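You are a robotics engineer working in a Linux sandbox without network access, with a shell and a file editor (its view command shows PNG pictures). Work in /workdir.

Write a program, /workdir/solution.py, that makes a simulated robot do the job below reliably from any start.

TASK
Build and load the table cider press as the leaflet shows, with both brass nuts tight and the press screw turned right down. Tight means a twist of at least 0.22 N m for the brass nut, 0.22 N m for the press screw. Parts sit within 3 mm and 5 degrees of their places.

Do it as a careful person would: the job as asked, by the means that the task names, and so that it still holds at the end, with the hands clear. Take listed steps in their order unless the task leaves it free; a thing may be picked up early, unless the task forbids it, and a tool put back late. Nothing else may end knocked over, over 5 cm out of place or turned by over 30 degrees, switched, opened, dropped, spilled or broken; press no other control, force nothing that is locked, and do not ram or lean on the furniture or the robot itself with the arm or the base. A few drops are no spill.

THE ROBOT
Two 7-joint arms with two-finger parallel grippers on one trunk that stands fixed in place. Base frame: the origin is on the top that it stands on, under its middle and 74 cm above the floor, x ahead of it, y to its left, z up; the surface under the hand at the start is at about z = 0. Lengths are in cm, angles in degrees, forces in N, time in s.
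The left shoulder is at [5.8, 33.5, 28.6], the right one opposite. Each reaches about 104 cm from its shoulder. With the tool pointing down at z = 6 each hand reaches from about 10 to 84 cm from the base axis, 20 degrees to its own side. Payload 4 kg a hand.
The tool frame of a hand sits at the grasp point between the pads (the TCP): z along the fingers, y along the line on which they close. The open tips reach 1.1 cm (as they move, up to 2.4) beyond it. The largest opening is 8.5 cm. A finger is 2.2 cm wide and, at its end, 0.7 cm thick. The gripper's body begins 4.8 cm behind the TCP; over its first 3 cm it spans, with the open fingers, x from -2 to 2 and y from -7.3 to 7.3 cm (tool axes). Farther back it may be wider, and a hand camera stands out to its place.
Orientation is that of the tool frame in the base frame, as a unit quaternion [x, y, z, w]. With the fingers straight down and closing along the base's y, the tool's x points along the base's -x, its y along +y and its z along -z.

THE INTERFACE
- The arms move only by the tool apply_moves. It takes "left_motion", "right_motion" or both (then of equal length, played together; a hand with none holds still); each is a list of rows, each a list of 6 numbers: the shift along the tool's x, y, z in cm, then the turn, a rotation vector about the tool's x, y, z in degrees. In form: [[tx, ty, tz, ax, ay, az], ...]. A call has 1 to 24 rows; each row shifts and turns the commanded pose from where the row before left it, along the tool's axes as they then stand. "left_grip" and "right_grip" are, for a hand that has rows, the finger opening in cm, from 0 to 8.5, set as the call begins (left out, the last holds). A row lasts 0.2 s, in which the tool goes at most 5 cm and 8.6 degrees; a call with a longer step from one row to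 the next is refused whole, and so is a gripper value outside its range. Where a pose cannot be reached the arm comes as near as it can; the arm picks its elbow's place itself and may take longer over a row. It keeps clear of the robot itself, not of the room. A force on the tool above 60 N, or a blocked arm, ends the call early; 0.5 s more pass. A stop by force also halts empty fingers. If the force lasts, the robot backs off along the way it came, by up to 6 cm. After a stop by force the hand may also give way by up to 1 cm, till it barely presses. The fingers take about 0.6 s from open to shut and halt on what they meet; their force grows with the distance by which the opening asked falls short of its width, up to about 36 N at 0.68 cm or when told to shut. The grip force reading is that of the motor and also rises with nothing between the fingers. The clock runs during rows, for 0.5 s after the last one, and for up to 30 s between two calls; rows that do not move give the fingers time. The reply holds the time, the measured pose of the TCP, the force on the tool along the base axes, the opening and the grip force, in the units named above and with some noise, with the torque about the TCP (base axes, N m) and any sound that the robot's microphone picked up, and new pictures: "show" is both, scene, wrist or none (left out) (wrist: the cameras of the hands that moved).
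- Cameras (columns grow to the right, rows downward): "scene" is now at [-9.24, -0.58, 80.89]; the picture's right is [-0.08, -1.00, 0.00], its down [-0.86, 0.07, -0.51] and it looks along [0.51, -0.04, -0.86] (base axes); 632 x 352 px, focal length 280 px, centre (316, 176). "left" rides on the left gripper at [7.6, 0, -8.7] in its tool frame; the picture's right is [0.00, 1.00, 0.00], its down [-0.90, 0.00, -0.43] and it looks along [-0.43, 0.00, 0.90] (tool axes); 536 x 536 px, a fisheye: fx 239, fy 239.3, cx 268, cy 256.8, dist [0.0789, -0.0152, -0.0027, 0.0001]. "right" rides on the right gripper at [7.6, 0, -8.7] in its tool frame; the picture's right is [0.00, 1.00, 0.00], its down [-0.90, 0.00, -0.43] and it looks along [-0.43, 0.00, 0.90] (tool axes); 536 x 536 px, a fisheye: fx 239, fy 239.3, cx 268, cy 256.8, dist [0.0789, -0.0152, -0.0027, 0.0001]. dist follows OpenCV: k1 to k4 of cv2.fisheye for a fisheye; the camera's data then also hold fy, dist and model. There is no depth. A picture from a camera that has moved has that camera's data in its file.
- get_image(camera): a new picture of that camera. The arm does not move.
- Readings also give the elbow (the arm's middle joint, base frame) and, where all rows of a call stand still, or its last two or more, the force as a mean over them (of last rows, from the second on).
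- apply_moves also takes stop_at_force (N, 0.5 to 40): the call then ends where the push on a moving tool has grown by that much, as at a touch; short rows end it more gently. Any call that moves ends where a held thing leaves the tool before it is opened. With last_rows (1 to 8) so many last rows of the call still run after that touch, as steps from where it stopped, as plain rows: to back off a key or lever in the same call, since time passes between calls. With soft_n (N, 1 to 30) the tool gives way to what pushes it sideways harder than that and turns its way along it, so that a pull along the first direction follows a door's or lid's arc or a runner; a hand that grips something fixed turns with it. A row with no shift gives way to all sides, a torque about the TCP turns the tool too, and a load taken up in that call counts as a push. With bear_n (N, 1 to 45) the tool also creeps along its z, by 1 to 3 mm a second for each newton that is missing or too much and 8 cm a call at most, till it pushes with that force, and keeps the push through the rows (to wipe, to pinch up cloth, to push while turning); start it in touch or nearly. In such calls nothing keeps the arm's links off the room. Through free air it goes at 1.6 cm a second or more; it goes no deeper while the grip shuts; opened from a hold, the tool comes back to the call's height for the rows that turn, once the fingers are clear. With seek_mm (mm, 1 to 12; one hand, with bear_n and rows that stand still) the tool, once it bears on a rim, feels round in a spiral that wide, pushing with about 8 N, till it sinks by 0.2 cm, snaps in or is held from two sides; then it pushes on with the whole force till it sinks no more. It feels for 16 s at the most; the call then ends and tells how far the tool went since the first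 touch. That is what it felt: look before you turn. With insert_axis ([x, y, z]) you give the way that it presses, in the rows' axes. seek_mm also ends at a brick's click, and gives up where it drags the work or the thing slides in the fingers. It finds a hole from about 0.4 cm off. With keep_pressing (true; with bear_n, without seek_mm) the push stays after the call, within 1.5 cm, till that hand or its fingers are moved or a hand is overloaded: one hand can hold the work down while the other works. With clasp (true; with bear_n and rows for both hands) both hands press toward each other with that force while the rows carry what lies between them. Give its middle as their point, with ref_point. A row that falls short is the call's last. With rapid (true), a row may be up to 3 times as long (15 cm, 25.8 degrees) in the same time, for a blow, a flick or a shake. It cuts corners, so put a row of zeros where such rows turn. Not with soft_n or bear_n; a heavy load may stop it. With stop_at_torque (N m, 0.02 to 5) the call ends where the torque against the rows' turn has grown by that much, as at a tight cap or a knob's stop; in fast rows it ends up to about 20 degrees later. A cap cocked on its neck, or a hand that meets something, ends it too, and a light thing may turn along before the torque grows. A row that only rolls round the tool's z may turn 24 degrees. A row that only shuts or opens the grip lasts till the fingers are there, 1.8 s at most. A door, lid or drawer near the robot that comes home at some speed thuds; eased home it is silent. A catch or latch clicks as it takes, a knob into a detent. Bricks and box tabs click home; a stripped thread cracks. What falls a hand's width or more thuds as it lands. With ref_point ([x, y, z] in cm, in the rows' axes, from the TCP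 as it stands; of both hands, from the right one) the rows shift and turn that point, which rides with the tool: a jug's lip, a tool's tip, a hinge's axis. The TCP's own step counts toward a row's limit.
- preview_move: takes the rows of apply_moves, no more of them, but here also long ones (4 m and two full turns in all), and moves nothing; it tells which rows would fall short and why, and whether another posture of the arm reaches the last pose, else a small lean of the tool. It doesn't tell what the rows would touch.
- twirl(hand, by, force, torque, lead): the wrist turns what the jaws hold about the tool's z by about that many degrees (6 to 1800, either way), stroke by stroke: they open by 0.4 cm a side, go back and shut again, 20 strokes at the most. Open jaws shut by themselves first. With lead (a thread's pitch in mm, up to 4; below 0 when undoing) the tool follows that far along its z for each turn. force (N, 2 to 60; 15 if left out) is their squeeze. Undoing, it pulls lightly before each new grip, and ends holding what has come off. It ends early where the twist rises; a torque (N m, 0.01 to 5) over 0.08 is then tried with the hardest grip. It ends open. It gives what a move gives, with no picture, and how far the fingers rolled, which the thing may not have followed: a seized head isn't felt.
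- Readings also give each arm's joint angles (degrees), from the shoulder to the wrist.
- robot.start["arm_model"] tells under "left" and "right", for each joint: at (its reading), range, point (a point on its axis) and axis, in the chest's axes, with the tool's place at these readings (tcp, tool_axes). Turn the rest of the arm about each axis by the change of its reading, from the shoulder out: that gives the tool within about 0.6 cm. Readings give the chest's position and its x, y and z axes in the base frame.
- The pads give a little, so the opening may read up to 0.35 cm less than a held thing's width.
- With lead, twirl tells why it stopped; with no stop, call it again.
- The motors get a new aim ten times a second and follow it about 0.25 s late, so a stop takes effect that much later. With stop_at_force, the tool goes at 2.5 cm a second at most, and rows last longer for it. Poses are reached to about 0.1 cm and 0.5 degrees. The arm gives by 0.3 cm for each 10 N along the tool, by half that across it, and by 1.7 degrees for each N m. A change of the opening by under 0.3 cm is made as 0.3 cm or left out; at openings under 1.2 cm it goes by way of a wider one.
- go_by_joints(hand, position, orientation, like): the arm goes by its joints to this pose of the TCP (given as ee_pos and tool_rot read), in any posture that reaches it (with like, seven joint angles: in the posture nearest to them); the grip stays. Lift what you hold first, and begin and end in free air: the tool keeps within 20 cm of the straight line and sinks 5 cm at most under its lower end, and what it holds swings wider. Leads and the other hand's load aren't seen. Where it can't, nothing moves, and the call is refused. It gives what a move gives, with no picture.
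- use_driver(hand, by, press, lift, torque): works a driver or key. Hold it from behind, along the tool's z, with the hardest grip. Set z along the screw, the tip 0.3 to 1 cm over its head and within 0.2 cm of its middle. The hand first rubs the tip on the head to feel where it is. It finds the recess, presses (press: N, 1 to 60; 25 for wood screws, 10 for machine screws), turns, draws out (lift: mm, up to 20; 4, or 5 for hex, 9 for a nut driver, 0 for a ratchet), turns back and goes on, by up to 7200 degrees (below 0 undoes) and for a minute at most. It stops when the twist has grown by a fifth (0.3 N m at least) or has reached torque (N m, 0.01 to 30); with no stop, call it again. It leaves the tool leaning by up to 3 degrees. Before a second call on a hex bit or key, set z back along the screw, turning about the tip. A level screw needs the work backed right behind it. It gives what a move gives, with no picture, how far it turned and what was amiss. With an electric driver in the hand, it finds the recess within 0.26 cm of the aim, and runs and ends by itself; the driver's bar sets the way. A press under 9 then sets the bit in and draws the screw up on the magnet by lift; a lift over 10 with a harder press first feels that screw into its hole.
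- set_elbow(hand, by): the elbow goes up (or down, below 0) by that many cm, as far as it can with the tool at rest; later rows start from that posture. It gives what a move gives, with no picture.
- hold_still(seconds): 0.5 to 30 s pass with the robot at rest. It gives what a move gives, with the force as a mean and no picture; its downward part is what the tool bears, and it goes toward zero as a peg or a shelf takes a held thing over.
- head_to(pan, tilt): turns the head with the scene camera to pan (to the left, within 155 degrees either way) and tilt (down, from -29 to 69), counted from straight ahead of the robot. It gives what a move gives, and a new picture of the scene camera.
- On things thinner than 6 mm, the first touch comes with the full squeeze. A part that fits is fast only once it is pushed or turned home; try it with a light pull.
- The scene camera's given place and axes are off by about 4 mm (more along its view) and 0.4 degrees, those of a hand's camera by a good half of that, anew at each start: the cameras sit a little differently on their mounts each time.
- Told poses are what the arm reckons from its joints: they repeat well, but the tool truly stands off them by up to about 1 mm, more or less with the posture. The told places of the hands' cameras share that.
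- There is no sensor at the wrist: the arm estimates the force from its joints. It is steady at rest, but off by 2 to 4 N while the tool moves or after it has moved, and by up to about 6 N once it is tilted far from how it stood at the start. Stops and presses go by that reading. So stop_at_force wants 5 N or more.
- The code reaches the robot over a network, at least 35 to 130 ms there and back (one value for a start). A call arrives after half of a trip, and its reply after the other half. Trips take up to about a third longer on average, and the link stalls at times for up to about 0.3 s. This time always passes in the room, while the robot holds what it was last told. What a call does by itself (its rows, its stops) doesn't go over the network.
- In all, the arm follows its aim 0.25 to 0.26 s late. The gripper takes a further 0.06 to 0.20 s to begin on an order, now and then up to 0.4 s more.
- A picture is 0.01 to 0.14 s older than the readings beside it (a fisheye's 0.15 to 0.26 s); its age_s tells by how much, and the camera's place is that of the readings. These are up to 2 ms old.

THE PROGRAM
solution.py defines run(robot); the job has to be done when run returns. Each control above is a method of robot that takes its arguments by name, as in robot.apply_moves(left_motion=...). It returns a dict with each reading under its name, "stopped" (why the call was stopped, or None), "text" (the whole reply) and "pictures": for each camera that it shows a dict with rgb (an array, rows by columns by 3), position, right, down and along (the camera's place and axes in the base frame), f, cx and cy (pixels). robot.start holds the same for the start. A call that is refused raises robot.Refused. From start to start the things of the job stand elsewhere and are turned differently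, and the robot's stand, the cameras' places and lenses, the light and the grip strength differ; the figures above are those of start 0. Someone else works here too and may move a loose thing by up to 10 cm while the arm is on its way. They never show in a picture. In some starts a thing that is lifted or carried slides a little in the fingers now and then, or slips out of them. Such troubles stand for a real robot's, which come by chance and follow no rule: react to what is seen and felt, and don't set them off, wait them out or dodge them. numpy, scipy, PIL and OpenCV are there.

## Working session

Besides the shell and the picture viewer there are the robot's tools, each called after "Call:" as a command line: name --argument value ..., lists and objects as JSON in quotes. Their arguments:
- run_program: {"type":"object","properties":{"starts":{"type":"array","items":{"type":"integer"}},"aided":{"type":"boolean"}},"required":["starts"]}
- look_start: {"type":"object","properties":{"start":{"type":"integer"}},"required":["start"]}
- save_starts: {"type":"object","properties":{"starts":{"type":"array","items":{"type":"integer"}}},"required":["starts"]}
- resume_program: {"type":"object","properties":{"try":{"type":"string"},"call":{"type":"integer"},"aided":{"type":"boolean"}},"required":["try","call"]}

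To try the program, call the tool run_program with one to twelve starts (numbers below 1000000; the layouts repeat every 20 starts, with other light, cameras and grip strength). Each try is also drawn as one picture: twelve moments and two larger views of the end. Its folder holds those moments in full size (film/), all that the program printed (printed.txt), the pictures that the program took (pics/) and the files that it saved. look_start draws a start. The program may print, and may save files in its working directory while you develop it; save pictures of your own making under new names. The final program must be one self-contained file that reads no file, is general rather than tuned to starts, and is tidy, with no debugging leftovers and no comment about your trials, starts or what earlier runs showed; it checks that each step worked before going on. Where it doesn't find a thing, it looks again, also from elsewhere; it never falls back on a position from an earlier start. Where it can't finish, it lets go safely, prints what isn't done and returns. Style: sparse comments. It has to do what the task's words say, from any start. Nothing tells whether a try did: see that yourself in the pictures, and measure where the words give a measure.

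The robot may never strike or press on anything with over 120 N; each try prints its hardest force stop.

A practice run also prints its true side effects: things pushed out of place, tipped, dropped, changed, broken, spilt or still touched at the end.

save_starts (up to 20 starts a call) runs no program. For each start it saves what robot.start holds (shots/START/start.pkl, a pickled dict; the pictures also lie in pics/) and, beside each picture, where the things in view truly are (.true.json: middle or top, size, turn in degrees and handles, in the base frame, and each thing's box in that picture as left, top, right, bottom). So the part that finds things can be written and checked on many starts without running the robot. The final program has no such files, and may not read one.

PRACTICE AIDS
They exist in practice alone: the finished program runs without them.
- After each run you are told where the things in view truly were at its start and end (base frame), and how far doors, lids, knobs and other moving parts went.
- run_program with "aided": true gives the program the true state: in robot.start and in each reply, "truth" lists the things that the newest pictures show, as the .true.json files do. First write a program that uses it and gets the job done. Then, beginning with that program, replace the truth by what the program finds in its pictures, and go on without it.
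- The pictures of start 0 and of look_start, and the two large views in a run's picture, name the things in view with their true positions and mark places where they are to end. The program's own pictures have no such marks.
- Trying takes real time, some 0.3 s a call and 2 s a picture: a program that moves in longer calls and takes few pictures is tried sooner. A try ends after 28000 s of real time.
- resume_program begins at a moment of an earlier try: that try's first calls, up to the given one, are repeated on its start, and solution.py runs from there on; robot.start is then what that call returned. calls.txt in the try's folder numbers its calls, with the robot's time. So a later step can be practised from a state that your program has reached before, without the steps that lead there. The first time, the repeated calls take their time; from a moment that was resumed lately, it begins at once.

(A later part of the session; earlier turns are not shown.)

```bash
cd /workdir && sed -n 1,400p src/70_job*
```

```text
# ---------------------------------------------------------------- the job

CLOSE = (6, 4, 3, 2, 1.5, 1)


class Job:
    def __init__(self, robot):
        self.robot, self.arms = robot, [Arm(robot, side) for side in ('right', 'left')]
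        self.world = World([arm.shoulder for arm in self.arms])
        self.planner = Planner(self.world, self.arms)
        self.arm, self.stood, self.unsure, self.tight = self.arms[1], None, [], []
        self.faults = Trouble, robot.Refused, ValueError, IndexError

    def build(self):
        self.insist(self.survey)
        for step in STEPS:
            while self.planner.seats(step):
                self.insist(self.bring, step)
            for thing in self.world.seated(step.shape) * (step.shape in THREADS):
                self.insist(self.tighten, thing)

    def insist(self, action, *what):
        for tries_left in reversed(range(15)):
            try:
                self.recover()
                return action(*what)
            except self.faults as trouble:
                if not tries_left:
                    raise
                print('Trying again:', trouble)
                if getattr(trouble, 'place', None) is not None:
                    self.unsure.append(trouble.place)

    def recover(self):
        """Frees the hand and looks at the places where something went wrong."""
        arm = self.arm
        if arm.load and not arm.holding:
            self.world.things.remove(arm.load)
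            arm.load = None
        if arm.load:
            held = Grasp(arm.load, arm.load.local, arm.width)
            plan = self.planner.best([held], self.planner.spots(arm.load, self.stood), [arm], arm)
            if not plan:
                raise Trouble(f'no room to set the {arm.load.shape.name} down')
            self.place(plan.seat)
        while self.unsure:
            place = self.unsure[0] * FLAT
            views = self.look_over(place + 9 * heading(np.arange(4) * 90 + self.arm.roll), 31)
            self.world.review(views, (place[:2], 22))
            self.unsure = [other for other in self.unsure if length(other * FLAT - place) > 8]

    def finish(self):
        """Sets down what the hand holds, takes the arms away and tells what is not done."""
        self.unsure = []
        try:
            self.insist(self.use, None)
        except self.faults:
            arm, held = self.arm, self.arm.holding
            arm.load = None
            if held:
                arm.feel(raised(arm.T, 1 - at(arm.T)[2]), 0.3)
                arm.grip(arm.opening + 2)
            arm.line(raised(arm.T, 12))
        for step in STEPS:
            parts = self.world.seated(step.shape)
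            if len(parts) < step.shape.count:
                print(f'Not done: {step.shape.name}, {len(parts)} of {step.shape.count} in place')
            elif step.shape in THREADS and any(part not in self.tight for part in parts):
                print(f'Not done: {step.shape.name} not tight')

    # ------------------------------------------------------------ getting about

    def use(self, arm):
        for other in sorted(self.arms, key=lambda other: other is not self.arm):
            if other is not arm and other.off(other.park) > 5:
                self.arm = other
                self.travel(other.park)
        self.arm = arm or self.arm

    def travel(self, goal, opening=None):
        arm = self.arm
        for _ in range(3):
            path = self.planner.route(arm, goal, max(opening or 0, arm.opening))
            if arm.follow(path, 3.3 if arm.load else 4.5, opening):
                raise Trouble('the hand met something on its way', at(arm.T))
            arm.mind_elbow()
            if arm.off(goal) < 0.8:
                return
        self.planner.failed.append(goal)
        raise Trouble('the hand falls short of a pose')

    def look_from(self, goal, opening=None):
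        self.travel(goal, opening)
        return self.arm.look()

    def look_over(self, places, height):
        views, arms = [], sorted(self.arms, key=lambda arm: arm is not self.arm)
        costs = np.array([[self.planner.outlook(arm, place, height)[1] for arm in arms] for place in places]) + [0, 1]
        for i, arm in enumerate(arms):
            own = list(places[(costs.argmin(1) == i) & np.isfinite(costs[:, i])])
            while own:
                self.use(arm)
                own.sort(key=lambda place: -length(place - at(arm.T)))
                views.append(self.look_from(self.planner.outlook(arm, own.pop(), height)[0]))
        return views

    # ------------------------------------------------------------ finding things

    def survey(self):
        world = self.world
        world.things = [thing for thing in world.things if thing.shape in (TABLE, MAST, COLUMN)]
        early = [View(picture) for picture in self.robot.start['pictures'].values()]
        if self.arm.reading is self.robot.start:
            world.find(BASE, early, WORKSPACE)
        if not world.all(BASE):
            world.find(BASE, self.look_over(mesh((30, 48, 66), (-24, 0, 24), [0]), 40), WORKSPACE)
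        if not world.all(BASE):
            raise Trouble('the press base is not to be seen')
        *others, base = sorted(world.all(BASE), key=trust)
        world.things = world.without(*others)
        views = [view for arm in self.arms for view in self.calibrate(arm, base)]
        world.find_mat(views + early, WORKSPACE)
        places = np.vstack([mesh((-38, -21, 21, 38), (-9, 9), [0]), mesh((-10, 10), [21], [0])])
        views += self.look_over(carry(world.all(MAT)[0].T, places), 38)
        world.find_mat(views, WORKSPACE)
        world.fence_leaflet(views, WORKSPACE)
        for shape in RING, HOOP, BAG, PLATE, BEAM, RACK, STAVE, HOLDER, NUT, WASHER, SCREW:
            world.find(shape, views, WORKSPACE)
        self.planner.unseen = []

    def calibrate(self, arm, base):
        """Views of the base from three sides tell how the hand's camera sits on its mount."""
        self.use(arm)
        rolls = np.array([120, 0, -120]) * (1 if arm.roll > 0 else -1)
        views = [self.look_from(arm.upright(at(base.T) * FLAT + 30 * UP, roll) @ pose((-2, 0, 0))) for roll in rolls]
        search(base, views, [], [1.2, 1.2, 0, 0, 0, 4], tries=300)
        fit(base, views, [], [1, 1, 0, 0, 0, 3], reaches=(5, 5, 4, 3, 2, 1.5, 1), calibrate=True)
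        base.trust = proof(base, views, []) or 0
        if base.trust < SURE:
            raise Trouble('the press base is not where it seemed to be')
        return views

    def seek(self, shape):
        """Looks for missing parts over all of the mat and round it, from other places each time."""
        shift = np.random.default_rng(round(self.arm.reading['time'])).uniform(-6, 6, 3) * FLAT
        places = mesh(range(-45, 46, 18), (-18, 0, 18), [0]) + shift
        self.world.review(self.look_over(carry(self.world.all(MAT)[0].T, places), 30), WORKSPACE)
        if not self.world.loose(shape):
            self.world.misses = []
            raise Trouble(f'a {shape.name} is not to be found')

    def confirm(self, thing, views):
        """Makes sure of the pose of a thing that is to be taken, and of what stands close to it."""
        world, place = self.world, thing.middle
        score = world.refit(thing, views, CLOSE)
        if score is None:
            return
        needed = max(LIKELY, 0.63 * min(thing.trust, 0.85) * (thing.shape.size > 6))
        if score < max(SURE, needed) or thing.trust < SURE or not thing.flat:
            other = Thing(thing.shape, thing.T, trust=0)
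            world.things.remove(thing)
            if world.locate(other, views, askew=True) > score + 0.03:
                thing.T, thing.flat, score = other.T, other.flat, other.trust
            world.things.append(thing)
        if score < needed:
            world.strike(thing)
            raise Trouble(f'the {thing.shape.name} is not where it was', place)
        thing.trust = max(thing.trust, score)
        for other in [other for shape in (STAVE, BAG, SCREW) for other in world.loose(shape) if other is not thing]:
            if other.trust >= SURE and length(other.middle - place) < 14:
                score = world.refit(other, views)
                if score is not None and score < 0.15:
                    world.things.remove(other)
                    raise Trouble(f'a {other.shape.name} has moved', other.middle)

    # ------------------------------------------------------------ moving parts

    def bring(self, step):
        for _ in range(3):
            if all(thing.trust < LIKELY for thing in self.world.loose(step.shape)):
                self.seek(step.shape)
            plan = self.planner.fetch(step, self.world.loose(step.shape), self.arms, self.arm)
            if not plan:
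                self.free(step)
                raise Trouble(f'no way to take the {step.shape.name} where it was')
            seat = self.pick(step, plan)
            self.place(seat)
            if seat.on:
                return
        raise Trouble(f'the {step.shape.name} cannot be held in a way that fits')

    def free(self, step):
        """Pushes a part that the jaws cannot get at into the open or, failing that, looks everything over again."""
        strokes = [self.planner.shove(step, thing) for thing in self.world.loose(step.shape) if thing.trust >= SURE]
        if not any(strokes):
            return self.seek(step.shape)
        _, arm, thing, start, end = min(filter(None, strokes), key=first)
        self.use(arm)
        self.travel(raised(start, HOVER), 0)
        self.unsure.append(thing.middle + (at(end) - at(start)) / 2)
        if arm.feel(start, 0.3):
            arm.feel(end, 0.4)
            arm.line(moved(arm.T, unit(at(start) - at(end))), 1)
        arm.line(raised(arm.T, HOVER), 2)

    def approach(self, step, plan):
        """Brings the open hand over the part, and plans again with what it sees there."""
        arm, thing, planner, views = plan.arm, plan.grasp.thing, self.planner, []
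        self.use(arm)
        above = planner.peek(arm, plan.grasp)
        if above is not None:
            views.append(self.look_from(above))
            self.confirm(thing, views)
            plan = planner.fetch(step, [thing], [arm], arm)
            if not plan:
                raise Trouble(f'the {thing.shape.name} is hard to get at', thing.middle)
        opening = planner.jaws(plan.grasp, thing.T, planner.obstacles(arm, thing))[1]
        views.append(self.look_from(raised(plan.grasp.tool(), HOVER), opening))
        self.confirm(thing, views)
        if np.isinf(planner.jaws(plan.grasp, thing.T, planner.obstacles(arm, thing), slack=0.15)[0]):
            raise Trouble(f'no room for the fingers at the {thing.shape.name}')
        return plan

    def pick(self, step, plan):
        """Takes the part, and tells which seat the grasp is meant for."""
        arm, thing = plan.arm, plan.grasp.thing
        try:
            plan = self.approach(step, plan)
            goal, opening = plan.grasp.tool(), arm.opening
            if arm.feel(raised(goal, 1.2), 0.5):
                arm.feel(goal, 0.3)
            if arm.off(goal) > 0.35:
                raise Trouble(f'the fingers do not get down to the {thing.shape.name}', thing.middle)
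            arm.grip(0)
            if abs(arm.opening - plan.grasp.width) > 0.45:
                arm.grip(opening)
                self.world.strike(thing)
                raise Trouble(f'the jaws miss the {thing.shape.name}', thing.middle)
        except Trouble:
            self.planner.failed.append(plan.grasp.tool())
            thing.trust *= 0.75
            raise
        error = inverse(arm.T) @ goal
        self.stood, arm.load, arm.width = thing.T, thing, plan.grasp.width
        thing.on, thing.trust, thing.flat = arm, 1, False
        thing.local = pose(at(error) * [1, 0, 1], turn_of(error) * [0, 1, 0]) @ plan.grasp.hold
        arm.line(raised(arm.T, 4.5), 1.5)
        return plan.seat

    def check_hold(self, view, shaken):
        """The hold is taken to be as it was, unless the picture clearly shows that the part has slid or turned.
        A part that is held far from its middle is measured anyway."""
        arm, load = self.arm, self.arm.load
        others, pivot = self.world.without(load), arm.T @ pose((finger_tip(arm.width) - 0.8) * UP)

        def merit(T):
            guess = Thing(load.shape, T)
            fit(guess, [view], others, [0.08, 0.05, 0.08, 0.3, 0.5, 0.3], pivot, CLOSE[2:])
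            return proof(guess, [view], others) or 0

        then, across = -load.T[:3, :3] @ self.stood[2, :3], axis(arm.T, 1)
        ways = np.linspace(-UP, then, 1 + int(angle_between(-UP, then) / 20))
        ways = unit(ways - np.outer(ways @ across, across))
        slid = [moved(load.T, way * slide) for way in ways for slide in (0.3, 0.55, 0.8, 1.1)]
        guesses = [(max(merit(load.T), 0.25) + 0.2, load.T)] + [(merit(T), T) for T in slid]
        for swing_by in (12, 50) * bool(shaken or max(guesses, key=first)[0] < 0.5):
            guess = Thing(load.shape, load.T)
            search(guess, [view], others, [0.5, 0.05, 0.8, 2, swing_by, 2], pivot, 1500)
            fit(guess, [view], others, [0.1, 0.05, 0.1, 1, 2, 1], pivot)
            guesses.append((merit(guess.T) - 0.1, guess.T))
        load.T = max(guesses, key=first)[1]
        if length((load.middle - at(pivot)) * FLAT) > 5:
            guess = Thing(load.shape, load.T)
            search(guess, [view], others, [0.1, 0.05, 0.1, 2, 2, 3.5], pivot)
            fit(guess, [view], others, [0.05, 0.03, 0.05, 1, 1, 2], pivot)
            if (proof(guess, [view], others) or 0) > SURE:
                load.T = guess.T

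    def sight(self, seat, shaken=False):
        """Finds, in one picture, how the part sits in the fingers and where its seat is.
        Tells how wide and how far above the seat the fingers are to let go."""
        arm, thing = self.arm, self.arm.load
        arm.mind_elbow()
        view = arm.look()
        self.check_hold(view, shaken)
        if seat.on:
            before, others = seat.on.T, self.world.without(seat.on)
            fit(seat.on, [view], others, [0.15, 0.15, 0.15, 0, 0, 1], reaches=CLOSE[1:])
            found = proof(seat.on, [view], others)
            seat.on.T = raised(seat.on.T, (at(before) - at(seat.on.T))[2])
            if found is not None and found < 0.2:
                seat.on.T = before
                raise Trouble('the press is not where it was', seat.middle)
        held = Grasp(thing, thing.local, arm.width)
        cost, opening, drop = self.planner.jaws(held, seat.T, self.planner.obstacles(arm), seat.drop, 0.25)
        if np.isinf(cost + arm.effort(held.tool(seat.T))[0]):
            raise Trouble(f'the {thing.shape.name} has shifted in the fingers')
        return opening, drop

    def place(self, seat):
        arm, thing = self.arm, self.arm.load

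        def goal(rise):
            return raised(seat.T @ inverse(thing.local), rise)

        def height():
            return (thing.middle - seat.middle)[2]

        self.travel(goal(seat.above))
        for attempt in range(4):
            opening, drop = self.sight(seat, attempt > 0)
            if attempt == 0:
                arm.line(goal(height()), 2)
                if arm.feel(goal(seat.entry + 1), 0.5):
                    opening, drop = self.sight(seat)
            for rise in seat.entry + np.array([0.6, 0.3]):
                if height() > rise + 0.1:
                    arm.feel(goal(rise), 0.3)
            arm.feel(goal(drop or -0.15), 0.25)
            for spiral, caught in (1.5, drop + 0.3), (4, max(drop + 0.3, seat.entry - 0.5)):
                if attempt and seat.entry and height() > caught:
                    arm.send([STILL] * 4, bear_n=8, seek_mm=spiral, insert_axis=(-arm.T[2, :3]).tolist())
                    arm.feel(raised(arm.T, (drop or -0.15) - height()), 0.25)
            if height() < drop + 0.3 or not seat.entry or attempt and height() < 0.6 * seat.entry:
                return self.release(seat, opening)
            if height() > seat.entry - 0.3:
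                thing.T = raised(thing.T, seat.entry - height())
            arm.line(raised(arm.T, seat.entry + 0.9 - height()), 1)
        raise Trouble(f'the {thing.shape.name} does not go in', seat.middle)

    def release(self, seat, opening):
        """Lets go, and checks that the part has stayed at its seat."""
        arm, thing, world = self.arm, self.arm.load, self.world
        arm.load = None
        thing.attach(seat.on)
        thing.T, thing.flat = seat.T, True
        arm.grip(opening)
        arm.line(raised(arm.T, HOVER), 2)
        views, others = [arm.look()], world.without(thing)
        for second in False, True:
            if second:
                views += self.look_over(thing.middle * FLAT + 7 * heading(np.array([45, 225])), at(seat.T)[2] + 24)
            seen = Thing(thing.shape, seat.T)
            fit(seen, views, others, [0.15, 0.15, 0.15 if second else 0.02, 1.5, 1.5, 3], seat.T, CLOSE[1:])
            miss = inverse(seat.T) @ seen.T
            if (proof(seen, views, others) or 0) > LIKELY and length(at(miss)) < 0.21 and lean(miss) < 4:
                thing.T = seen.T if thing.shape is STAVE else turned(moved(seat.T, (seen.middle - seat.middle) * FLAT),
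                                                                     turn_of(seen.T @ inverse(seat.T)) * UP)
                return
        world.things.remove(thing)
        thing.attach(None)
        if world.locate(thing, views, askew=True) > LIKELY:
            world.things.append(thing)
        raise Trouble(f'the {thing.shape.name} is not in its place', None if thing in world.things else seat.middle)

    # ------------------------------------------------------------ threads

    def tighten(self, thing):
        lead, home = THREADS[thing.shape]
        point, _, width, bite, _ = thing.shape.grips[0]
        world, base = self.world, self.world.all(BASE)[0]

        def over(arm, roll, rise):
            return arm.upright(at(thing.T) + (point[2] + finger_tip(width) - bite + rise) * UP, roll)

        def measure(rolls):
            views, before = [self.look_from(over(arm, roll, 4), width + 1.8) for roll in rolls], thing.T
            if world.track(thing, views, [0.8, 0.8, 1, 0, 0, 30]) < LIKELY:
                thing.T = before
                raise Trouble(f'the {thing.shape.name} is not to be seen', thing.middle)
            seen = thing.T
            world.refit(base, views, CLOSE)
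            thing.T = seen

        arm = min(self.arms, key=lambda arm: arm.effort(over(arm, 0, 0), HOVER)[0] + (arm is not self.arm))
        self.use(arm)
        measure((90, -90))
        goal = over(arm, 0, 0)
        goal = turned(goal, UP * wrap(bearing(axis(thing.T, 0)) - bearing(axis(goal, 0)), 60))
        self.travel(raised(goal, 2.5))
        try:
            if not (arm.feel(raised(goal, 1), 0.4) and arm.feel(goal, 0.25)):
                raise Trouble(f'the fingers do not get down to the {thing.shape.name}')
            stops = []
            while len(stops) < 7 and sum(map(bool, stops)) < 2:
                stops.append(arm.call('twirl', hand=arm.side, by=720, lead=lead, torque=TORQUE) or '')
                if length((at(arm.T) - at(goal)) * FLAT) > 0.6:
                    raise Trouble(f'the hand has strayed from the {thing.shape.name}', thing.middle)
        finally:
            arm.grip(width + 1.8)
            arm.line(raised(arm.T, 4), 2)
        measure((-90, 90))
        if 'torque asked for' not in stops[-1] or (at(thing.T) - at(base.T))[2] > home + 0.3:
            raise Trouble(f'the {thing.shape.name} is not down and tight')
        self.tight.append(thing)


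def run(robot):
```

```bash
cd /workdir && sed -n '401,$p' src/70_job*
```

```text
    job = Job(robot)
    try:
        job.build()
    except job.faults as trouble:
        print('Stopping:', trouble)
    finally:
        job.finish()
```

```bash
cd /workdir && cat mock.py debug.py rp.py q11.py q8.py q7.py build.sh ed.py; ls runs | tail -20
```

```text
# ideal robot on a surveyed world: tests planner and job logic
from dev import *
import sys,dev
class Mock:
    class Refused(Exception): pass
    def __init__(s,start):
        s.start=start; s.r=dict(start); s.t=0; s.job=None; s.calls=0; s.worst=(9,None)
    def apply_moves(s,**k):
        side='left' if 'left_motion' in k else 'right'; a=[x for x in s.job.arms if x.side==side][0]; T=a.T; r=dict(s.r); s.calls+=1
        rows=np.array(k[side+'_motion']); assert 1<=len(rows)<=24; roll=a.roll
        for row in rows:
            assert length(row[:3])<=5 and (length(row[3:])<=8.6 or (abs(row[:5]).max()==0 and abs(row[5])<=24)),row
            T=T@pose(row[:3],row[3:]); s.t+=max(.2,length(row[:3])/2.5 if 'stop_at_force' in k else 0)
            q,room=a.posture(T); roll+=wrap(q[6]-roll)
            if room<-1 or abs(roll)>175: print('   REACH',side,at(T),room,roll,'from',at(a.T),a.roll,len(rows))
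        s.t+=.6
        r[side+'_ee_pos']=at(T); r[side+'_tool_rot']=Rotation.from_matrix(T[:3,:3]).as_quat(); q[6]=roll*a.sense; r[side+'_joint angles']=q
        qq=q; r[side+'_elbow']=a.shoulder+a.upper*axis(spin(qq[0])@pitch(qq[1]),2)
        if side+'_grip' in k: r[side+'_opening']=k[side+'_grip'] or s.width; s.t+=.5*(len(rows)==1)
        r['stopped']=None; r['time']=s.t; r['text']=''; s.r=r; return r
    def twirl(s,**k): return s.r
    def set_elbow(s,**k): return s.r
def test(k,verbose):
    W,V,S,T,C=restore(k); W.add_stick(); rb=Mock(S['start']); job=Job(rb); rb.job=job; job.world=job.planner.world=W; job.planner.unseen=[]
    for t in W.things:
        if t.trust<SURE and t.shape is not STAVE: t.trust=.5
    Arm.look=lambda s:s.send([STILL]*2); job.survey=lambda:None; job.confirm=lambda *a:None; job.check_hold=lambda *a:None; dev.fit=lambda *a,**k:None; dev.proof=lambda *a,**k:1
    def release(seat,opening):
        a=job.arm; t=a.load; a.load=None; t.attach(seat.on); t.T=seat.T; t.flat=True; a.grip(opening); a.line(raised(a.T,HOVER),2); a.look()
    job.release=release; job.tighten=lambda t:job.tight.append(t)
    def seek(shape): raise Trouble('seek '+shape.name)
    fr=job.free
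    def free(step):
        s=min(filter(None,[job.planner.shove(step,t) for t in W.loose(step.shape)]),key=first,default=None); print('   free',s and (s.arm.side,at(s.start),at(s.end)))
        rb.width=0; fr(step); job.unsure=[]
        if s: s.thing.T=moved(s.thing.T,(at(s.end)-at(s.start))*.8)
    job.free=free
    for t in W.things:
        if t.shape in PARTS: t.T=raised(t.T, max(0, W.floor(t.hull).min() - t.hull[:, 2].min()))
    job.seek=seek; W.review=lambda *a:None
    f=job.planner.fetch; log=[]
    def fetch(step,things,arms,w):
        t=time.time(); p=f(step,things,arms,w); t=time.time()-t
        if p:
            rb.width=p.grasp.width
            if len(arms)==2:
                m=f"{step.shape.name[-5:]} {p.arm.side[0]} c{p.cost:.1f} w{p.grasp.width} tilt {180-lean(p.grasp.tool()):.0f}>{180-lean(p.grasp.tool(p.seat.T)):.0f} {'' if p.seat.on else 'SPOT'} t{t:.1f}"
                if verbose or p.cost>11+8*(step.shape is STAVE) or not p.seat.on or t>4: print('  ',m,p.grasp.thing.middle.round())
        return p
    job.planner.fetch=fetch
    ro=job.planner.route
    def route(arm,goal,op):
        t=time.time(); p=ro(arm,goal,op); t=time.time()-t
        if t>1: print('   slow route',round(t,1))
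        g=job.planner.obstacles(arm).gaps(p,arm.spheres(op)).min(-1)
        if g.min()<min(g[0],g[-1],1)-.3: print('   route gap',round(g.min(),2),round(g[0],2),round(g[-1],2),at(p[0]).round(),at(goal).round())
        return p
    job.planner.route=route
    t0=time.time(); print(k)
    try: job.build()
    except Trouble as e: print('STOP',e)
    job.finish(); print('   sim',round(rb.t),'cpu',round(time.time()-t0),'calls',rb.calls)
if __name__=='__main__':
    for k in sys.argv[1:]:
        if k!='q': test(int(k),len(sys.argv)==2)


# ======== dev only
import pickle, time, os, traceback
np.set_printoptions(precision=2, suppress=True, linewidth=220)
NAMES = {s.name: s for s in FIXTURES + PARTS + (MAT,)}
OBST = dict(table=TABLE, mast=MAST, column=COLUMN, stick=STICK)
class Dev: n = 0; t = 0; job = None; truth = None; pics = 0
def log(*a):
    with open('log.txt', 'a') as f: print(f'[{Dev.n} {Dev.t:.0f}]', *[round(float(x), 2) if isinstance(x, (float, np.floating)) else x for x in a], file=f)
def state(job):
    W = job.world; L = []
    for t in W.things:
        n = t.shape.name if isinstance(t.shape, Shape) else ([k for k, v in OBST.items() if v is t.shape] or [t.shape.bulk])[0]
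        L.append((n, t.local, t.flat, t.trust, None if not t.on else t.on.side if isinstance(t.on, Arm) else W.things.index(t.on) if t.on in W.things else None))
    return dict(things=L, mounts=[a.mount.copy() for a in job.arms], arm=job.arm.side, width=job.arm.width, stood=job.stood, tight=[W.things.index(t) for t in job.tight], leaflet=W.leaflet)
def unstate(job, S):
    W = job.world; W.things = []
    for n, T, fl, tr, on in S['things']:
        if isinstance(n, str): sh = NAMES.get(n) or OBST[n]
        else: sh = Obstacle([Block(.1, .1, -1, 0)]); sh.bulk = n
        W.things.append(Thing(sh, T, fl, tr))
    A = {a.side: a for a in job.arms}
    for t, row in zip(W.things, S['things']):
        if isinstance(row[4], str): t.on = A[row[4]]; t.on.load = t; t.on.width = S['width']
        elif row[4] is not None: t.on = W.things[row[4]]
    for a, m in zip(job.arms, S['mounts']): a.mount[:] = m
    job.arm = A[S['arm']]; job.stood = S['stood']; job.tight = [W.things[i] for i in S['tight']]; job.planner.unseen = []; W.leaflet = S.get('leaflet', W.leaflet)
def true_near(thing):
    tr = Dev.truth
    if not tr: return ''
    if isinstance(tr, dict): tr = tr.get('things') or [t for v in tr.values() for t in (v['things'] if isinstance(v, dict) else v)]
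    c = [t for t in tr if thing.shape.name.split()[-1] in t['name']]
    if not c: return ''
    t = min(c, key=lambda t: length(thing.middle - t['centre']))
    return f"err {(thing.middle - t['centre']).round(2)} lean {float(lean(thing.T)):.1f}/{t.get('tilt')}"
class Spy:
    def __init__(s, r): s.r = r; s.start = r.start; s.Refused = r.Refused
    def __getattr__(s, name):
        def f(**k):
            out = getattr(s.r, name)(**k); Dev.n += 1; Dev.t = out.get('time', Dev.t)
            side = k.get('hand') or ('left' if 'left_motion' in k else 'right')
            if out.get('pictures'): Dev.truth = out.get('truth'); Dev.pics += 1
            extra = [x for x in out['text'].split('\n') if x and not x.startswith(('left_', 'right_', 'time', 'chest', 'head', 'hardest', 'stops so', 'stopped')) and 'joints allow' not in x and 'picture' not in x and 'age_s' not in x]
            if out['stopped'] or extra or name != 'apply_moves' or 'bear_n' in k:
                log('   call', name, {a: b for a, b in k.items() if 'motion' not in a and a not in ('hand', 'insert_axis')}, np.array(out[side + '_ee_pos']), 'F', out[side + '_ft_force'], 'T', out[side + '_ft_torque'], 'o', out[side + '_opening'], 'j7', out[side + '_joint angles'][6], (out['stopped'] or '')[:(70 if name == 'apply_moves' else 300)], [e[:200] for e in extra])
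            return out
        return f
def wrap_method(cls, name, before=None, after=None):
    old = getattr(cls, name)
    def new(self, *a, **k):
        b = before(self, *a, **k) if before else None
        r = old(self, *a, **k)
        if after: after(self, r, b, *a, **k)
        return r
    setattr(cls, name, new)
_proof = proof
def proof(thing, views, others, new=False):
    r = _proof(thing, views, others, new); Dev.proofs.append((thing.shape.name[-5:], None if r is None else round(float(r), 2))); return r
Dev.proofs = []
def clear(*a, **k): Dev.proofs = []
def checkpoint(job, *a):
    pickle.dump(state(job), open(f'state{Dev.n}.pkl', 'wb'))
def vec(T): return np.r_[at(T), turn_of(T)]
wrap_method(Job, 'bring', lambda j, step: (checkpoint(j), log('BRING', step.shape.name)))
wrap_method(Job, 'tighten', lambda j, t: (checkpoint(j), clear(), log('TIGHTEN', t.shape.name, vec(t.T))), lambda j, r, b, t: log('tight', vec(t.T), Dev.proofs))
wrap_method(World, 'track', lambda w, t, v, s: t.T, lambda w, r, b, t, v, s: log(' track', t.shape.name, vec(t.T), 'moved', at(t.T) - at(b), 'score', r, 'base', vec(w.all(BASE)[0].T)))
wrap_method(Job, 'survey', None, lambda j, r, b: log('SURVEY', [a.mount for a in j.arms], 'missing', [s.name for s in j.world.missing(FIXTURES + PARTS)], *[f'\n      {t.shape.name} {t.middle.round(1)} {t.trust:.2f} {"" if t.flat else round(float(lean(t.T)))}' for t in j.world.things if isinstance(t.shape, Shape)]))
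wrap_method(World, 'review', None, lambda w, r, b, views, region: log('REVIEW', region, 'missing', [s.name for s in w.missing(FIXTURES + PARTS)], *[f'{t.shape.name} {t.middle.round(1)} {t.trust:.2f} {"" if t.flat else round(float(lean(t.T)))};' for t in w.things if isinstance(t.shape, Shape) and not t.on and t.shape in PARTS]))
wrap_method(Planner, 'fetch', None, lambda p, r, b, *a: log(' plan', *([] if not r else [r.arm.side, r.cost, r.grasp.thing.middle, 'w', r.grasp.width, 'tilt', 180 - lean(r.grasp.tool()), 180 - lean(r.grasp.tool(r.seat.T)), 'to', r.seat.middle, '' if r.seat.on else 'SPOT'])))
wrap_method(Job, 'confirm', lambda j, t, v: (clear(), t.middle)[1], lambda j, r, b, t, v: log(' confirm', t.middle - b, Dev.proofs, true_near(t)))
wrap_method(Job, 'pick', None, lambda j, r, b, *a: (log(' picked', j.arm.opening), checkpoint(j)))
wrap_method(Job, 'sight', lambda j, s, *a: (clear(), j.arm.load.local, s.T)[1:], lambda j, r, b, s, *a: log(' sight hold', vec(j.arm.load.local @ inverse(b[0]))[3:], at(j.arm.load.local) - at(b[0]), 'seat', at(s.T) - at(b[1]), [p[1] for p in Dev.proofs], true_near(j.arm.load)))
wrap_method(Job, 'release', lambda j, s, o: (clear(), log(' release at', j.arm.load.middle - s.middle, 'F', j.arm.reading[j.arm.side + '_ft_force']), j.arm.load)[2], lambda j, r, b, s, o: log(' seated', b.middle - s.middle, Dev.proofs, true_near(b)))
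_print = print
def print(*a, **k):
    if 'file' in k: return _print(*a, **k)
    log('PRINT', *a, Dev.proofs[-6:]); _print(*a)
def run(robot):
    job = Dev.job = Job(Spy(robot)); t0 = time.time()
    if RESUME:
        unstate(job, pickle.load(open(RESUME, 'rb'))); job.survey = lambda: None; Dev.n = int(RESUME.split('state')[-1][:-4])
    try:
        if 'experiment' in globals(): return experiment(job)
        job.build()
    except (Trouble, robot.Refused) as trouble:
        print('Stopping:', trouble)
    except Exception:
        print(traceback.format_exc()); return
    job.finish(); checkpoint(job); log('END real', time.time() - t0, 'pics', Dev.pics)
    try: report(job, robot)
    except Exception: log(traceback.format_exc())
def report(job, robot):
    if not robot.start.get('truth'): return
    seen = {}
    def add(tr):
        if isinstance(tr, dict): tr = tr.get('things') or [t for v in tr.values() for t in (v['things'] if isinstance(v, dict) else v)]
        for t in tr: seen[(t['name'], *t['centre'])] = t
    add(robot.get_image(camera='scene')['truth'])
    B = job.world.all(BASE)[0].T
    for v in range(2):
        job.look_over((at(B) * FLAT + 13 * heading(bearing(axis(B, 0)) + 180 * v))[None], 40); add(Dev.truth)
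    job.use(None)
    pickle.dump(list(seen.values()), open('final.pkl', 'wb'))
wrap_method(Job, 'free', lambda j, step: (checkpoint(j), log('FREE', step.shape.name)))
# offline replay helpers for dev runs
from dev import *
import json
from PIL import Image
RESUME=''
_d=open('/workdir/debug.py').read(); exec(_d[:_d.index('def true_near')].replace("def log(","def _log("))
_S=survey(20)[0]['start']
class _R: start=_S; Refused=Exception
def camtool(p):
    u,_,v=np.linalg.svd(np.column_stack([p[k] for k in ('right','down','along')])); T=np.eye(4); T[:3,:3]=u@v; T[:3,3]=p['position']; return T
_a=Arm(_R,'left'); CAM=inverse(_a.T)@camtool(_S['pictures']['left'])
def pics(run):
    out=[]
    for f in sorted(glob.glob(f'/workdir/runs/{run}/pics/*.json')):
        if 'true' in f or 'scene' in f: continue
        p=json.load(open(f)); p['file']=f[:-5]; p['side']=f[:-5].split('_')[-1]; p['n']=int(os.path.basename(f).split('_')[0]); p['tool']=camtool(p)@inverse(CAM); out.append(p)
    return sorted(out,key=lambda p:p['n'])
def setup(run,n):
    job=Job(_R); unstate(job,load(f'/workdir/runs/{run}/state{n}.pkl')); return job
def view_of(job,p,opening):
    a=[x for x in job.arms if x.side==p['side']][0]; r=dict(a.reading); r[a.side+'_ee_pos']=at(p['tool']); r[a.side+'_tool_rot']=Rotation.from_matrix(p['tool'][:3,:3]).as_quat(); r[a.side+'_opening']=opening; a.reading=r
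    q=dict(p); q['rgb']=np.array(Image.open(p['file']+'.png').convert('RGB'))
    for k in ('position','right','down','along'): q[k]=np.array(q[k])
    return View(q,a.mount,p['tool'],opening)
def first_state(run): return min(int(os.path.basename(f)[5:-4]) for f in glob.glob(f'/workdir/runs/{run}/state*.pkl'))
def survey_views(run,n=16):
    job=setup(run,first_state(run)); P=[p for p in pics(run) if p['n']>0][:n]
    return job,[view_of(job,p,8.5) for p in P]
def truth0(run):
    f=sorted(glob.glob(f'/workdir/runs/{run}/pics/*scene*.true.json'))
    return json.load(open(f[0])) if f else None
def by_call(run):
    """pictures by call number"""
    C=[l.split() for l in open(f'/workdir/runs/{run}/calls.txt')]; P={p['n']:p for p in pics(run)}; out={}; k=0
    for c in C:
        k+=3 if c[-1]=='set_elbow' else 1
        if k in P: out[int(c[0])]=P[k]
    return out
from rp import *
import sys,rp
run='021_start102'; P={p['n']:p for p in pics(run)}
job=Job(rp._R); W=job.world; m,T=load('/tmp/c102.pkl'); job.arms[0].mount[:]=m; base=Thing(BASE,T,True); W.things.append(base)
ring=Thing(RING,pose(2.4*UP),True,on=base); W.things.append(ring)
rel={98,120,142,163,185,216,247,277,298,475}
def rep(t): return f'{at(t.local)[:2]*10} {wrap(bearing(axis(t.local,0)),36):.1f}'
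for n in sorted(P):
    p=P[n]
    if n<74 or n>476 or p['side']!='right' or length((at(p['tool'])-at(base.T))*FLAT)>16: continue
    v=view_of(job,p,2.7 if n in rel else 8.5 if at(p['tool'])[2]>21 and at(p['tool'])[2]<23 else .92)
    t0=time.time(); R=W.seated(STAVE); others=W.without(ring)
    search(ring,[v],others,[.2,.2,0,0,0,3],tries=200,riders=R); a=rep(ring)
    fit(ring,[v],others,[.15,.15,.15,0,0,2],reaches=CLOSE[1:],riders=R); b=rep(ring)
    fit(ring,[v],others,[.15,.15,.15,0,0,1],reaches=CLOSE[1:]); sc=proof(ring,[v],others)
    ring.local[2,3]=2.4
    s=''
    if n in rel:
        i=length((at(ring.T@SLOTS)-at(p['tool']))*FLAT).argmin(); st=Thing(STAVE,SLOTS[i],on=ring); fit(st,[v],W.things,[.15,.15,.02,1.5,1.5,3],st.T,CLOSE[1:]); W.things.append(st)
        s=f'stave {i} rel ring {at(inverse(SLOTS[i])@st.local)[:2]*10} lean {lean(st.T):.1f} {proof(st,[v],W.without(st)):.2f}'
    print(n,'search',a,'joint',b,'ring',rep(ring),sc and round(sc,2),s,round(time.time()-t0,1))
from rp import *
import sys
from PIL import Image
def crop(p,pt,r=45,s=320):
    q=dict(p); 
    for k in ('position','right','down','along'): q[k]=np.array(q[k])
    import util
    uv=util.proj(q,np.array(pt,float)); im=np.array(Image.open(p['file']+'.png').convert('RGB'))
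    M=np.array([[s/2/r,0,s/2-uv[0]*s/2/r],[0,s/2/r,s/2-uv[1]*s/2/r]]); o=cv2.warpAffine(im,M,(s,s),flags=cv2.INTER_CUBIC)
    cv2.putText(o,str(p['n']),(5,20),0,.7,(0,255,255),2); return o
if __name__=='__main__':
    P={p['n']:p for p in pics('021_start101')}
    L=[(455,(35.7,34.3,2)),(457,(35.7,34.3,2)),(474,(35.7,31.9,2)),(491,(34.1,31.2,2)),(508,(32.9,30.1,2)),(510,(32.9,30.1,2)),(516,(57.6,-8.9,25)),(520,(57.6,-8.9,23)),(526,(57.6,-8.9,21)),(528,(42.1,6.7,21)),(547,(42.1,6.7,20)),(551,(57.6,-8.9,21)),(554,(57.6,-8.9,21)),(572,(57.6,-8.9,20)),(574,(57.6,-8.9,20)),(598,(57.6,-8.9,20))]
    save('a',grid([crop(P[n],pt,55) for n,pt in L],4))
from rp import *
import sys
run=sys.argv[1]; a,b=int(sys.argv[2]),int(sys.argv[3])
P=[p for p in pics(run) if a<=p['n']<=b]
for p in P: print(p['n'],p['side'][0],at(p['tool']).round(1),round(180-float(lean(p['tool']))),p.get('time'),end=' | ')
#!/bin/sh
# ./build.sh            final program
# ./build.sh dev [state.pkl] [extra.py]
cd /workdir && cat src/*.py > solution.py
if [ "$1" = dev ]; then echo "RESUME = '$2'" >> solution.py; cat debug.py $3 >> solution.py; fi
python3 -m py_compile solution.py
def sub(f,a,b,n=1):
    f='/workdir/'+f; s=open(f).read(); assert a in s,(f,a); open(f,'w').write(s.replace(a,b) if n==0 else s.replace(a,b,n))
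def between(f,a,b,new):
    f='/workdir/'+f; s=open(f).read(); i=s.index(a); j=s.index(b,i); open(f,'w').write(s[:i]+new+s[j:])
GEO,SH,KIT,VIS,WORLD,ARM,PLAN,JOB=['src/'+n+'.py' for n in '10_geometry 20_shapes 25_kit 30_vision 40_world 50_arm 60_plan 70_job'.split()]
020_start75
020_start78
020_start79
020_start80
020_start84
020_start86
020_start87
020_start89
021_start100
021_start101
021_start102
021_start103
021_start104
021_start105
021_start106
021_start107
021_start108
021_start109
021_start110
021_start111
```

```bash
cd /workdir && for r in runs/021*; do echo == $r; cat $r/printed.txt | head -40; tail -1 $r/calls.txt; done
```

```text
== runs/021_start100
Trying again: the top hoop slipped out
527 1560.6 s apply_moves
== runs/021_start101
Trying again: the brass nut slipped out
Trying again: the brass nut slipped out
Trying again: the brass nut slipped out
Trying again: the brass nut is not down and tight
Trying again: the brass nut is not down and tight
Trying again: the brass nut is not down and tight
Trying again: the brass nut is not down and tight
Trying again: the brass nut is not down and tight
Trying again: the brass nut is not down and tight
Trying again: the brass nut is not down and tight
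Trying again: the brass nut is not down and tight
Trying again: the brass nut is not down and tight
Trying again: the brass nut is not down and tight
Trying again: the brass nut is not down and tight
Trying again: the brass nut is not down and tight
Trying again: the brass nut is not down and tight
Trying again: the brass nut is not down and tight
Stopping: the brass nut is not down and tight
Not done: brass nut not tight
Not done: press screw, 0 of 1 in place
800 7654.1 s apply_moves
== runs/021_start102
Trying again: the stave does not go in
Trying again: the stave does not go in
677 2017.0 s set_elbow
== runs/021_start103
520 1595.2 s apply_moves
== runs/021_start104
Trying again: the stave has shifted in the fingers
Trying again: the press screw is hard to get at
591 1743.7 s apply_moves
== runs/021_start105
533 1588.4 s apply_moves
== runs/021_start106
Trying again: the foot ring slipped out
Trying again: the brass nut is not where it was
Trying again: the brass nut is not where it was
Trying again: a brass nut is not to be found
Trying again: no room for the fingers at the brass nut
Trying again: the brass nut is not in its place
Trying again: the brass nut is not where it was
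Trying again: a brass nut is not to be found
Trying again: the brass nut is not where it was
Trying again: a brass nut is not to be found
Trying again: a brass nut is not to be found
Trying again: a brass nut is not to be found
Trying again: a brass nut is not to be found
Trying again: a brass nut is not to be found
Trying again: the brass nut is not where it was
Stopping: a brass nut is not to be found
Not done: brass nut, 1 of 2 in place
Not done: press screw, 0 of 1 in place
1026 2185.1 s apply_moves
== runs/021_start107
553 1666.3 s apply_moves
== runs/021_start108
500 1499.7 s apply_moves
== runs/021_start109
Trying again: no room for the fingers at the stave
Trying again: no way to take the stave where it was
Trying again: the jaws miss the brass nut
614 1819.3 s apply_moves
== runs/021_start110
526 1600.7 s apply_moves
== runs/021_start111
515 1595.6 s apply_moves
```

```bash
cd /workdir && ls runs | tr '\n' ' '; for r in runs/*start26 runs/*start66 runs/*start86; do echo == $r; grep -n -i "nut" $r/log.txt | head -40 | cut -c1-220; done; cat dev.py
```

```text
002_start1 003_start0 004_start0 005_start0 006_start0 007_start0 008_start0 009_start20 009_start24 009_start25 009_start30 010_start21 010_start22 010_start23 010_start26 010_start27 010_start28 010_start29 010_start31 010_start32 010_start33 010_start34 010_start35 011_start0 012_start0 013_start20 013_start21 013_start22 013_start23 014_start22 015_start36 015_start37 015_start38 015_start39 015_start41 015_start44 015_start45 015_start47 016_start57 016_start59 016_start60 016_start61 016_start62 016_start63 016_start64 016_start66 016_start67 016_start68 016_start69 016_start70 017_start29 017_start9 018_start29 019_start29 020_start71 020_start72 020_start73 020_start74 020_start75 020_start78 020_start79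 020_start80 020_start84 020_start86 020_start87 020_start89 021_start100 021_start101 021_start102 021_start103 021_start104 021_start105 021_start106 021_start107 021_start108 021_start109 021_start110 021_start111 == runs/010_start26
== runs/016_start66
4:[40 86] SURVEY [array([ 0.04,  0.06,  0.31, -0.31, -0.02, -0.01]), array([ 0.05,  0.1 ,  0.42, -0.15,  0.19,  0.09])] missing ['brass nut'] 
25:      brass nut [23.8 24.7  2.1] 0.82  
210:[384 744] BRING brass nut
212:[386 749]  confirm [ 0.05 -0.12 -0.  ] [('s nut', 0.94)] 
214:[388 752]  confirm [-0.01  0.   -0.  ] [('s nut', 0.87)] 
219:[403 777]  seated [-0.04  0.01  0.  ] [('s nut', 0.74)] 
220:[403 777] BRING brass nut
222:[442 853] REVIEW (array([48, -2]), 58) missing ['brass nut'] press screw [34.5 12.   3.1] 0.62 75;
223:[442 853] PRINT Trying again: a brass nut is not to be found [('s nut', 0.23), ('s nut', 0.2), ('s nut', 0.11), ('s nut', 0.09), ('s nut', 0.1), ('s nut', 0.08)]
224:[442 853] BRING brass nut
228:[482 937] REVIEW (array([48, -2]), 58) missing ['brass nut'] press screw [34.5 12.1  3.1] 0.62 74;
229:[482 937] PRINT Trying again: a brass nut is not to be found [('s nut', 0.26), ('s nut', 0.24), ('s nut', 0.12), ('s nut', 0.1), ('s nut', 0.09), ('s nut', 0.15)]
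230:[482 937] BRING brass nut
232:[521 1019] REVIEW (array([48, -2]), 58) missing ['brass nut'] press screw [34.5 12.1  3.1] 0.62 74;
233:[521 1019] PRINT Trying again: a brass nut is not to be found [('s nut', 0.15), ('s nut', 0.13), ('s nut', 0.12), ('s nut', 0.1), ('s nut', 0.12), ('s nut', 0.09)]
234:[521 1019] BRING brass nut
238:[561 1091] REVIEW (array([48, -2]), 58) missing ['brass nut'] press screw [34.5 12.1  3.1] 0.62 74;
239:[561 1091] PRINT Trying again: a brass nut is not to be found [('s nut', 0.26), ('s nut', 0.24), ('s nut', 0.19), ('s nut', 0.11), ('s nut', 0.1), ('s nut', 0.14)]
240:[561 1091] BRING brass nut
242:[599 1156] REVIEW (array([48, -2]), 58) missing ['brass nut'] press screw [34.5 12.   3.1] 0.62 74;
243:[599 1156] PRINT Trying again: a brass nut is not to be found [('s nut', 0.21), ('s nut', 0.17), ('s nut', 0.12), ('s nut', 0.12), ('s nut', 0.08), ('s nut', 0.08)]
244:[599 1156] BRING brass nut
246:[638 1236] REVIEW (array([48, -2]), 58) missing ['brass nut'] press screw [34.5 12.1  3.1] 0.62 74;
247:[638 1236] PRINT Trying again: a brass nut is not to be found [('s nut', 0.24), ('s nut', 0.13), ('s nut', 0.11), ('s nut', 0.12), ('s nut', 0.09), ('s nut', 0.06)]
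248:[638 1236] BRING brass nut
251:[678 1319] REVIEW (array([48, -2]), 58) missing ['brass nut'] press screw [34.5 12.   3.1] 0.62 74;
252:[678 1319] PRINT Trying again: a brass nut is not to be found [('s nut', 0.17), ('s nut', 0.17), ('s nut', 0.19), ('s nut', 0.18), ('s nut', 0.1), ('s nut', 0.08)]
253:[678 1319] BRING brass nut
256:[717 1388] REVIEW (array([48, -2]), 58) missing ['brass nut'] press screw [34.6 12.1  3.1] 0.62 75;
257:[717 1388] PRINT Trying again: a brass nut is not to be found [('s nut', 0.2), ('s nut', 0.18), ('s nut', 0.18), ('s nut', 0.1), ('s nut', 0.11), ('s nut', 0.11)]
258:[717 1388] BRING brass nut
261:[756 1462] REVIEW (array([48, -2]), 58) missing ['brass nut'] press screw [34.5 12.1  3.1] 0.62 74; brass nut [43.3 26.7  0.9] 0.31 ;
263:[758 1470] PRINT Trying again: the brass nut is not where it was [('s nut', 0.23), ('s nut', 0.21)]
264:[766 1481] REVIEW (array([43.25, 26.7 ]), 22) missing ['brass nut'] press screw [34.6 12.1  3.1] 0.62 74;
265:[766 1481] BRING brass nut
267:[805 1548] REVIEW (array([48, -2]), 58) missing ['brass nut'] press screw [34.6 12.1  3.1] 0.62 74;
268:[805 1548] PRINT Stopping: a brass nut is not to be found [('s nut', 0.24), ('s nut', 0.28), ('s nut', 0.1), ('s nut', 0.09), ('s nut', 0.07), ('s nut', 0.07)]
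269:[806 1555] PRINT Not done: brass nut, 1 of 2 in place [('s nut', 0.24), ('s nut', 0.28), ('s nut', 0.1), ('s nut', 0.09), ('s nut', 0.07), ('s nut', 0.07)]
270:[806 1555] PRINT Not done: press screw, 0 of 1 in place [('s nut', 0.24), ('s nut', 0.28), ('s nut', 0.1), ('s nut', 0.09), ('s nut', 0.07), ('s nut', 0.07)]
== runs/020_start86
3:[38 80] SURVEY [array([ 0.22,  0.24,  0.5 , -0.35, -0.12, -0.08]), array([-0.02,  0.11,  0.09, -0.22,  0.03,  0.02])] missing ['brass nut'] 
24:      brass nut [23.8 24.4  2.1] 0.84  
203:[375 723] BRING brass nut
205:[377 728]  confirm [ 0.16  0.05 -0.  ] [('s nut', 0.92)] 
207:[379 731]  confirm [-0.05  0.05 -0.  ] [('s nut', 0.73)] 
213:[394 754]  seated [-0.    0.01  0.  ] [('s nut', 0.81)] 
214:[394 754] BRING brass nut
219:[437 833] REVIEW (array([48, -2]), 58) missing ['brass nut'] press screw [34.5 12.   3. ] 0.49 74;
220:[437 833] PRINT Trying again: a brass nut is not to be found [('s nut', 0.29), ('s nut', 0.09), ('s nut', 0.12), ('s nut', 0.22), ('s nut', 0.07), ('s nut', 0.29)]
221:[437 833] BRING brass nut
222:[474 924] REVIEW (array([48, -2]), 58) missing [] press screw [34.4 12.   3.1] 0.49 74; brass nut [42.6 26.3  1.5] 0.48 ;
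225:[478 948]  confirm [ 0.04  0.15 -0.  ] [('s nut', 0.47)] 
227:[480 951]  confirm [ 0.07 -0.12  0.03] [('s nut', 0.37), ('s nut', 0.51)] 
228:[480 951] PRINT Trying again: no room for the fingers at the brass nut [('s nut', 0.37), ('s nut', 0.51)]
229:[480 951] BRING brass nut
232:[483 956]  confirm [ 0.03 -0.03 -0.  ] [('s nut', 0.59), ('s nut', 0.6), ('s nut', 0.46)] 
234:[485 959]  confirm [ 0.02 -0.01 -0.03] [('s nut', 0.61), ('s nut', 0.63), ('s nut', 0.36)] 
246:[510 1006]  seated [0.14 0.1  0.  ] [('s nut', 0.82)] 
247:[510 1006] TIGHTEN brass nut [34.95 -0.31 19.9  -0.    0.   -1.54]
248:[514 1019]  track brass nut [34.88 -0.46 20.01 -0.    0.   -2.  ] moved [-0.07 -0.15  0.11] score 0.69 base [ 42.55  -8.28   1.2   -0.     0.   133.69]
255:[529 1246]  track brass nut [ 34.8   -0.47  19.23  -0.     0.   -29.54] moved [-0.08 -0.01 -0.78] score 0.72 base [ 42.61  -8.3    1.2   -0.     0.   134.76]
256:[529 1246] tight [ 34.8   -0.47  19.23  -0.     0.   -29.54] [('s nut', 0.69), ('base', 0.6), ('s nut', 0.72), ('base', 0.65)]
257:[529 1246] TIGHTEN brass nut [ 50.45 -15.98  19.9   -0.     0.   -29.71]
259:[535 1265]  track brass nut [ 50.56 -15.89  20.    -0.     0.   -29.95] moved [0.11 0.09 0.1 ] score 0.73 base [ 42.55  -8.28   1.2    0.     0.   134.85]
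265:[549 1490]  track brass nut [ 50.57 -15.92  19.26  -0.     0.     4.95] moved [ 0.01 -0.03 -0.74] score 0.72 base [ 42.8   -8.06   1.2    0.     0.   134.55]
266:[549 1490] tight [ 50.57 -15.92  19.26  -0.     0.     4.95] [('s nut', 0.73), ('base', 0.61), ('s nut', 0.72), ('base', 0.64)]
import glob,pickle,time,os
src=''.join(open(f).read() for f in sorted(glob.glob('/workdir/src/*.py')))
exec(compile(src,'/tmp/src_all.py','exec')); open('/tmp/src_all.py','w').write(src)
from util import load,save,grid
np.set_printoptions(precision=2,suppress=True,linewidth=200)
def survey(k):
    S=load(glob.glob(f'/workdir/runs/0*_start{k}/survey.pkl')[0]); M={'left':np.zeros(6),'right':np.zeros(6)}
    V=[View(v[1],M[v[0]],v[2],v[3]) for v in S['views']]; T=S['start']['truth']
    w=[t for t in T if t['name']=='washer'][0]['centre']
    return S,V,M,T,np.array([w[0]+17.68,w[1]-41.68,1.2])
def overlay(view,things,k=3,crop=None,mask=False):
    im=view.rgb.copy()
    if mask: im[view.clear==0]+=(0,0,70)
    im=cv2.resize(im.clip(0,255).astype('u1'),None,fx=k,fy=k,interpolation=cv2.INTER_CUBIC); so=Solids(things)
    for t in things:
        if not hasattr(t.shape,'edges') or t.shape is MAT: continue
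        for u in view.open_edges(t,so)[1]: cv2.circle(im,(int(round((u[0]+.5)*k-.5)),int(round((u[1]+.5)*k-.5))),1,(0,255,0),-1)
    if crop is not None:
        c=(view.project(np.array(crop[0],float))*k).astype(int); h=crop[1]//2; im=np.pad(im,((2000,2000),(2000,2000),(0,0)))[c[1]-h+2000:c[1]+h+2000,c[0]-h+2000:c[0]+h+2000]
    return im
def restore(k):
    M0,L=pickle.load(open(f'/tmp/w{k}.pkl','rb')); S,V,M,T,C=survey(k)
    for s in M: M[s][:]=M0[s]
    W=World([np.array([5.8,33.5,28.6]),np.array([5.8,-33.5,28.6])]); names={s.name:s for s in FIXTURES+PARTS+(MAT,)}
    for n,Tm,fl,tr in L:
        if isinstance(n,str): t=Thing(names[n],Tm)
        else: o=Obstacle([Block(.1,.1,-1,0)]); o.bulk=n; t=Thing(o,Tm)
        t.flat=fl; t.trust=tr; W.things.append(t)
    return W,V,S,T,Cgrep: runs/010_start26/log.txt: No such file or directory
```

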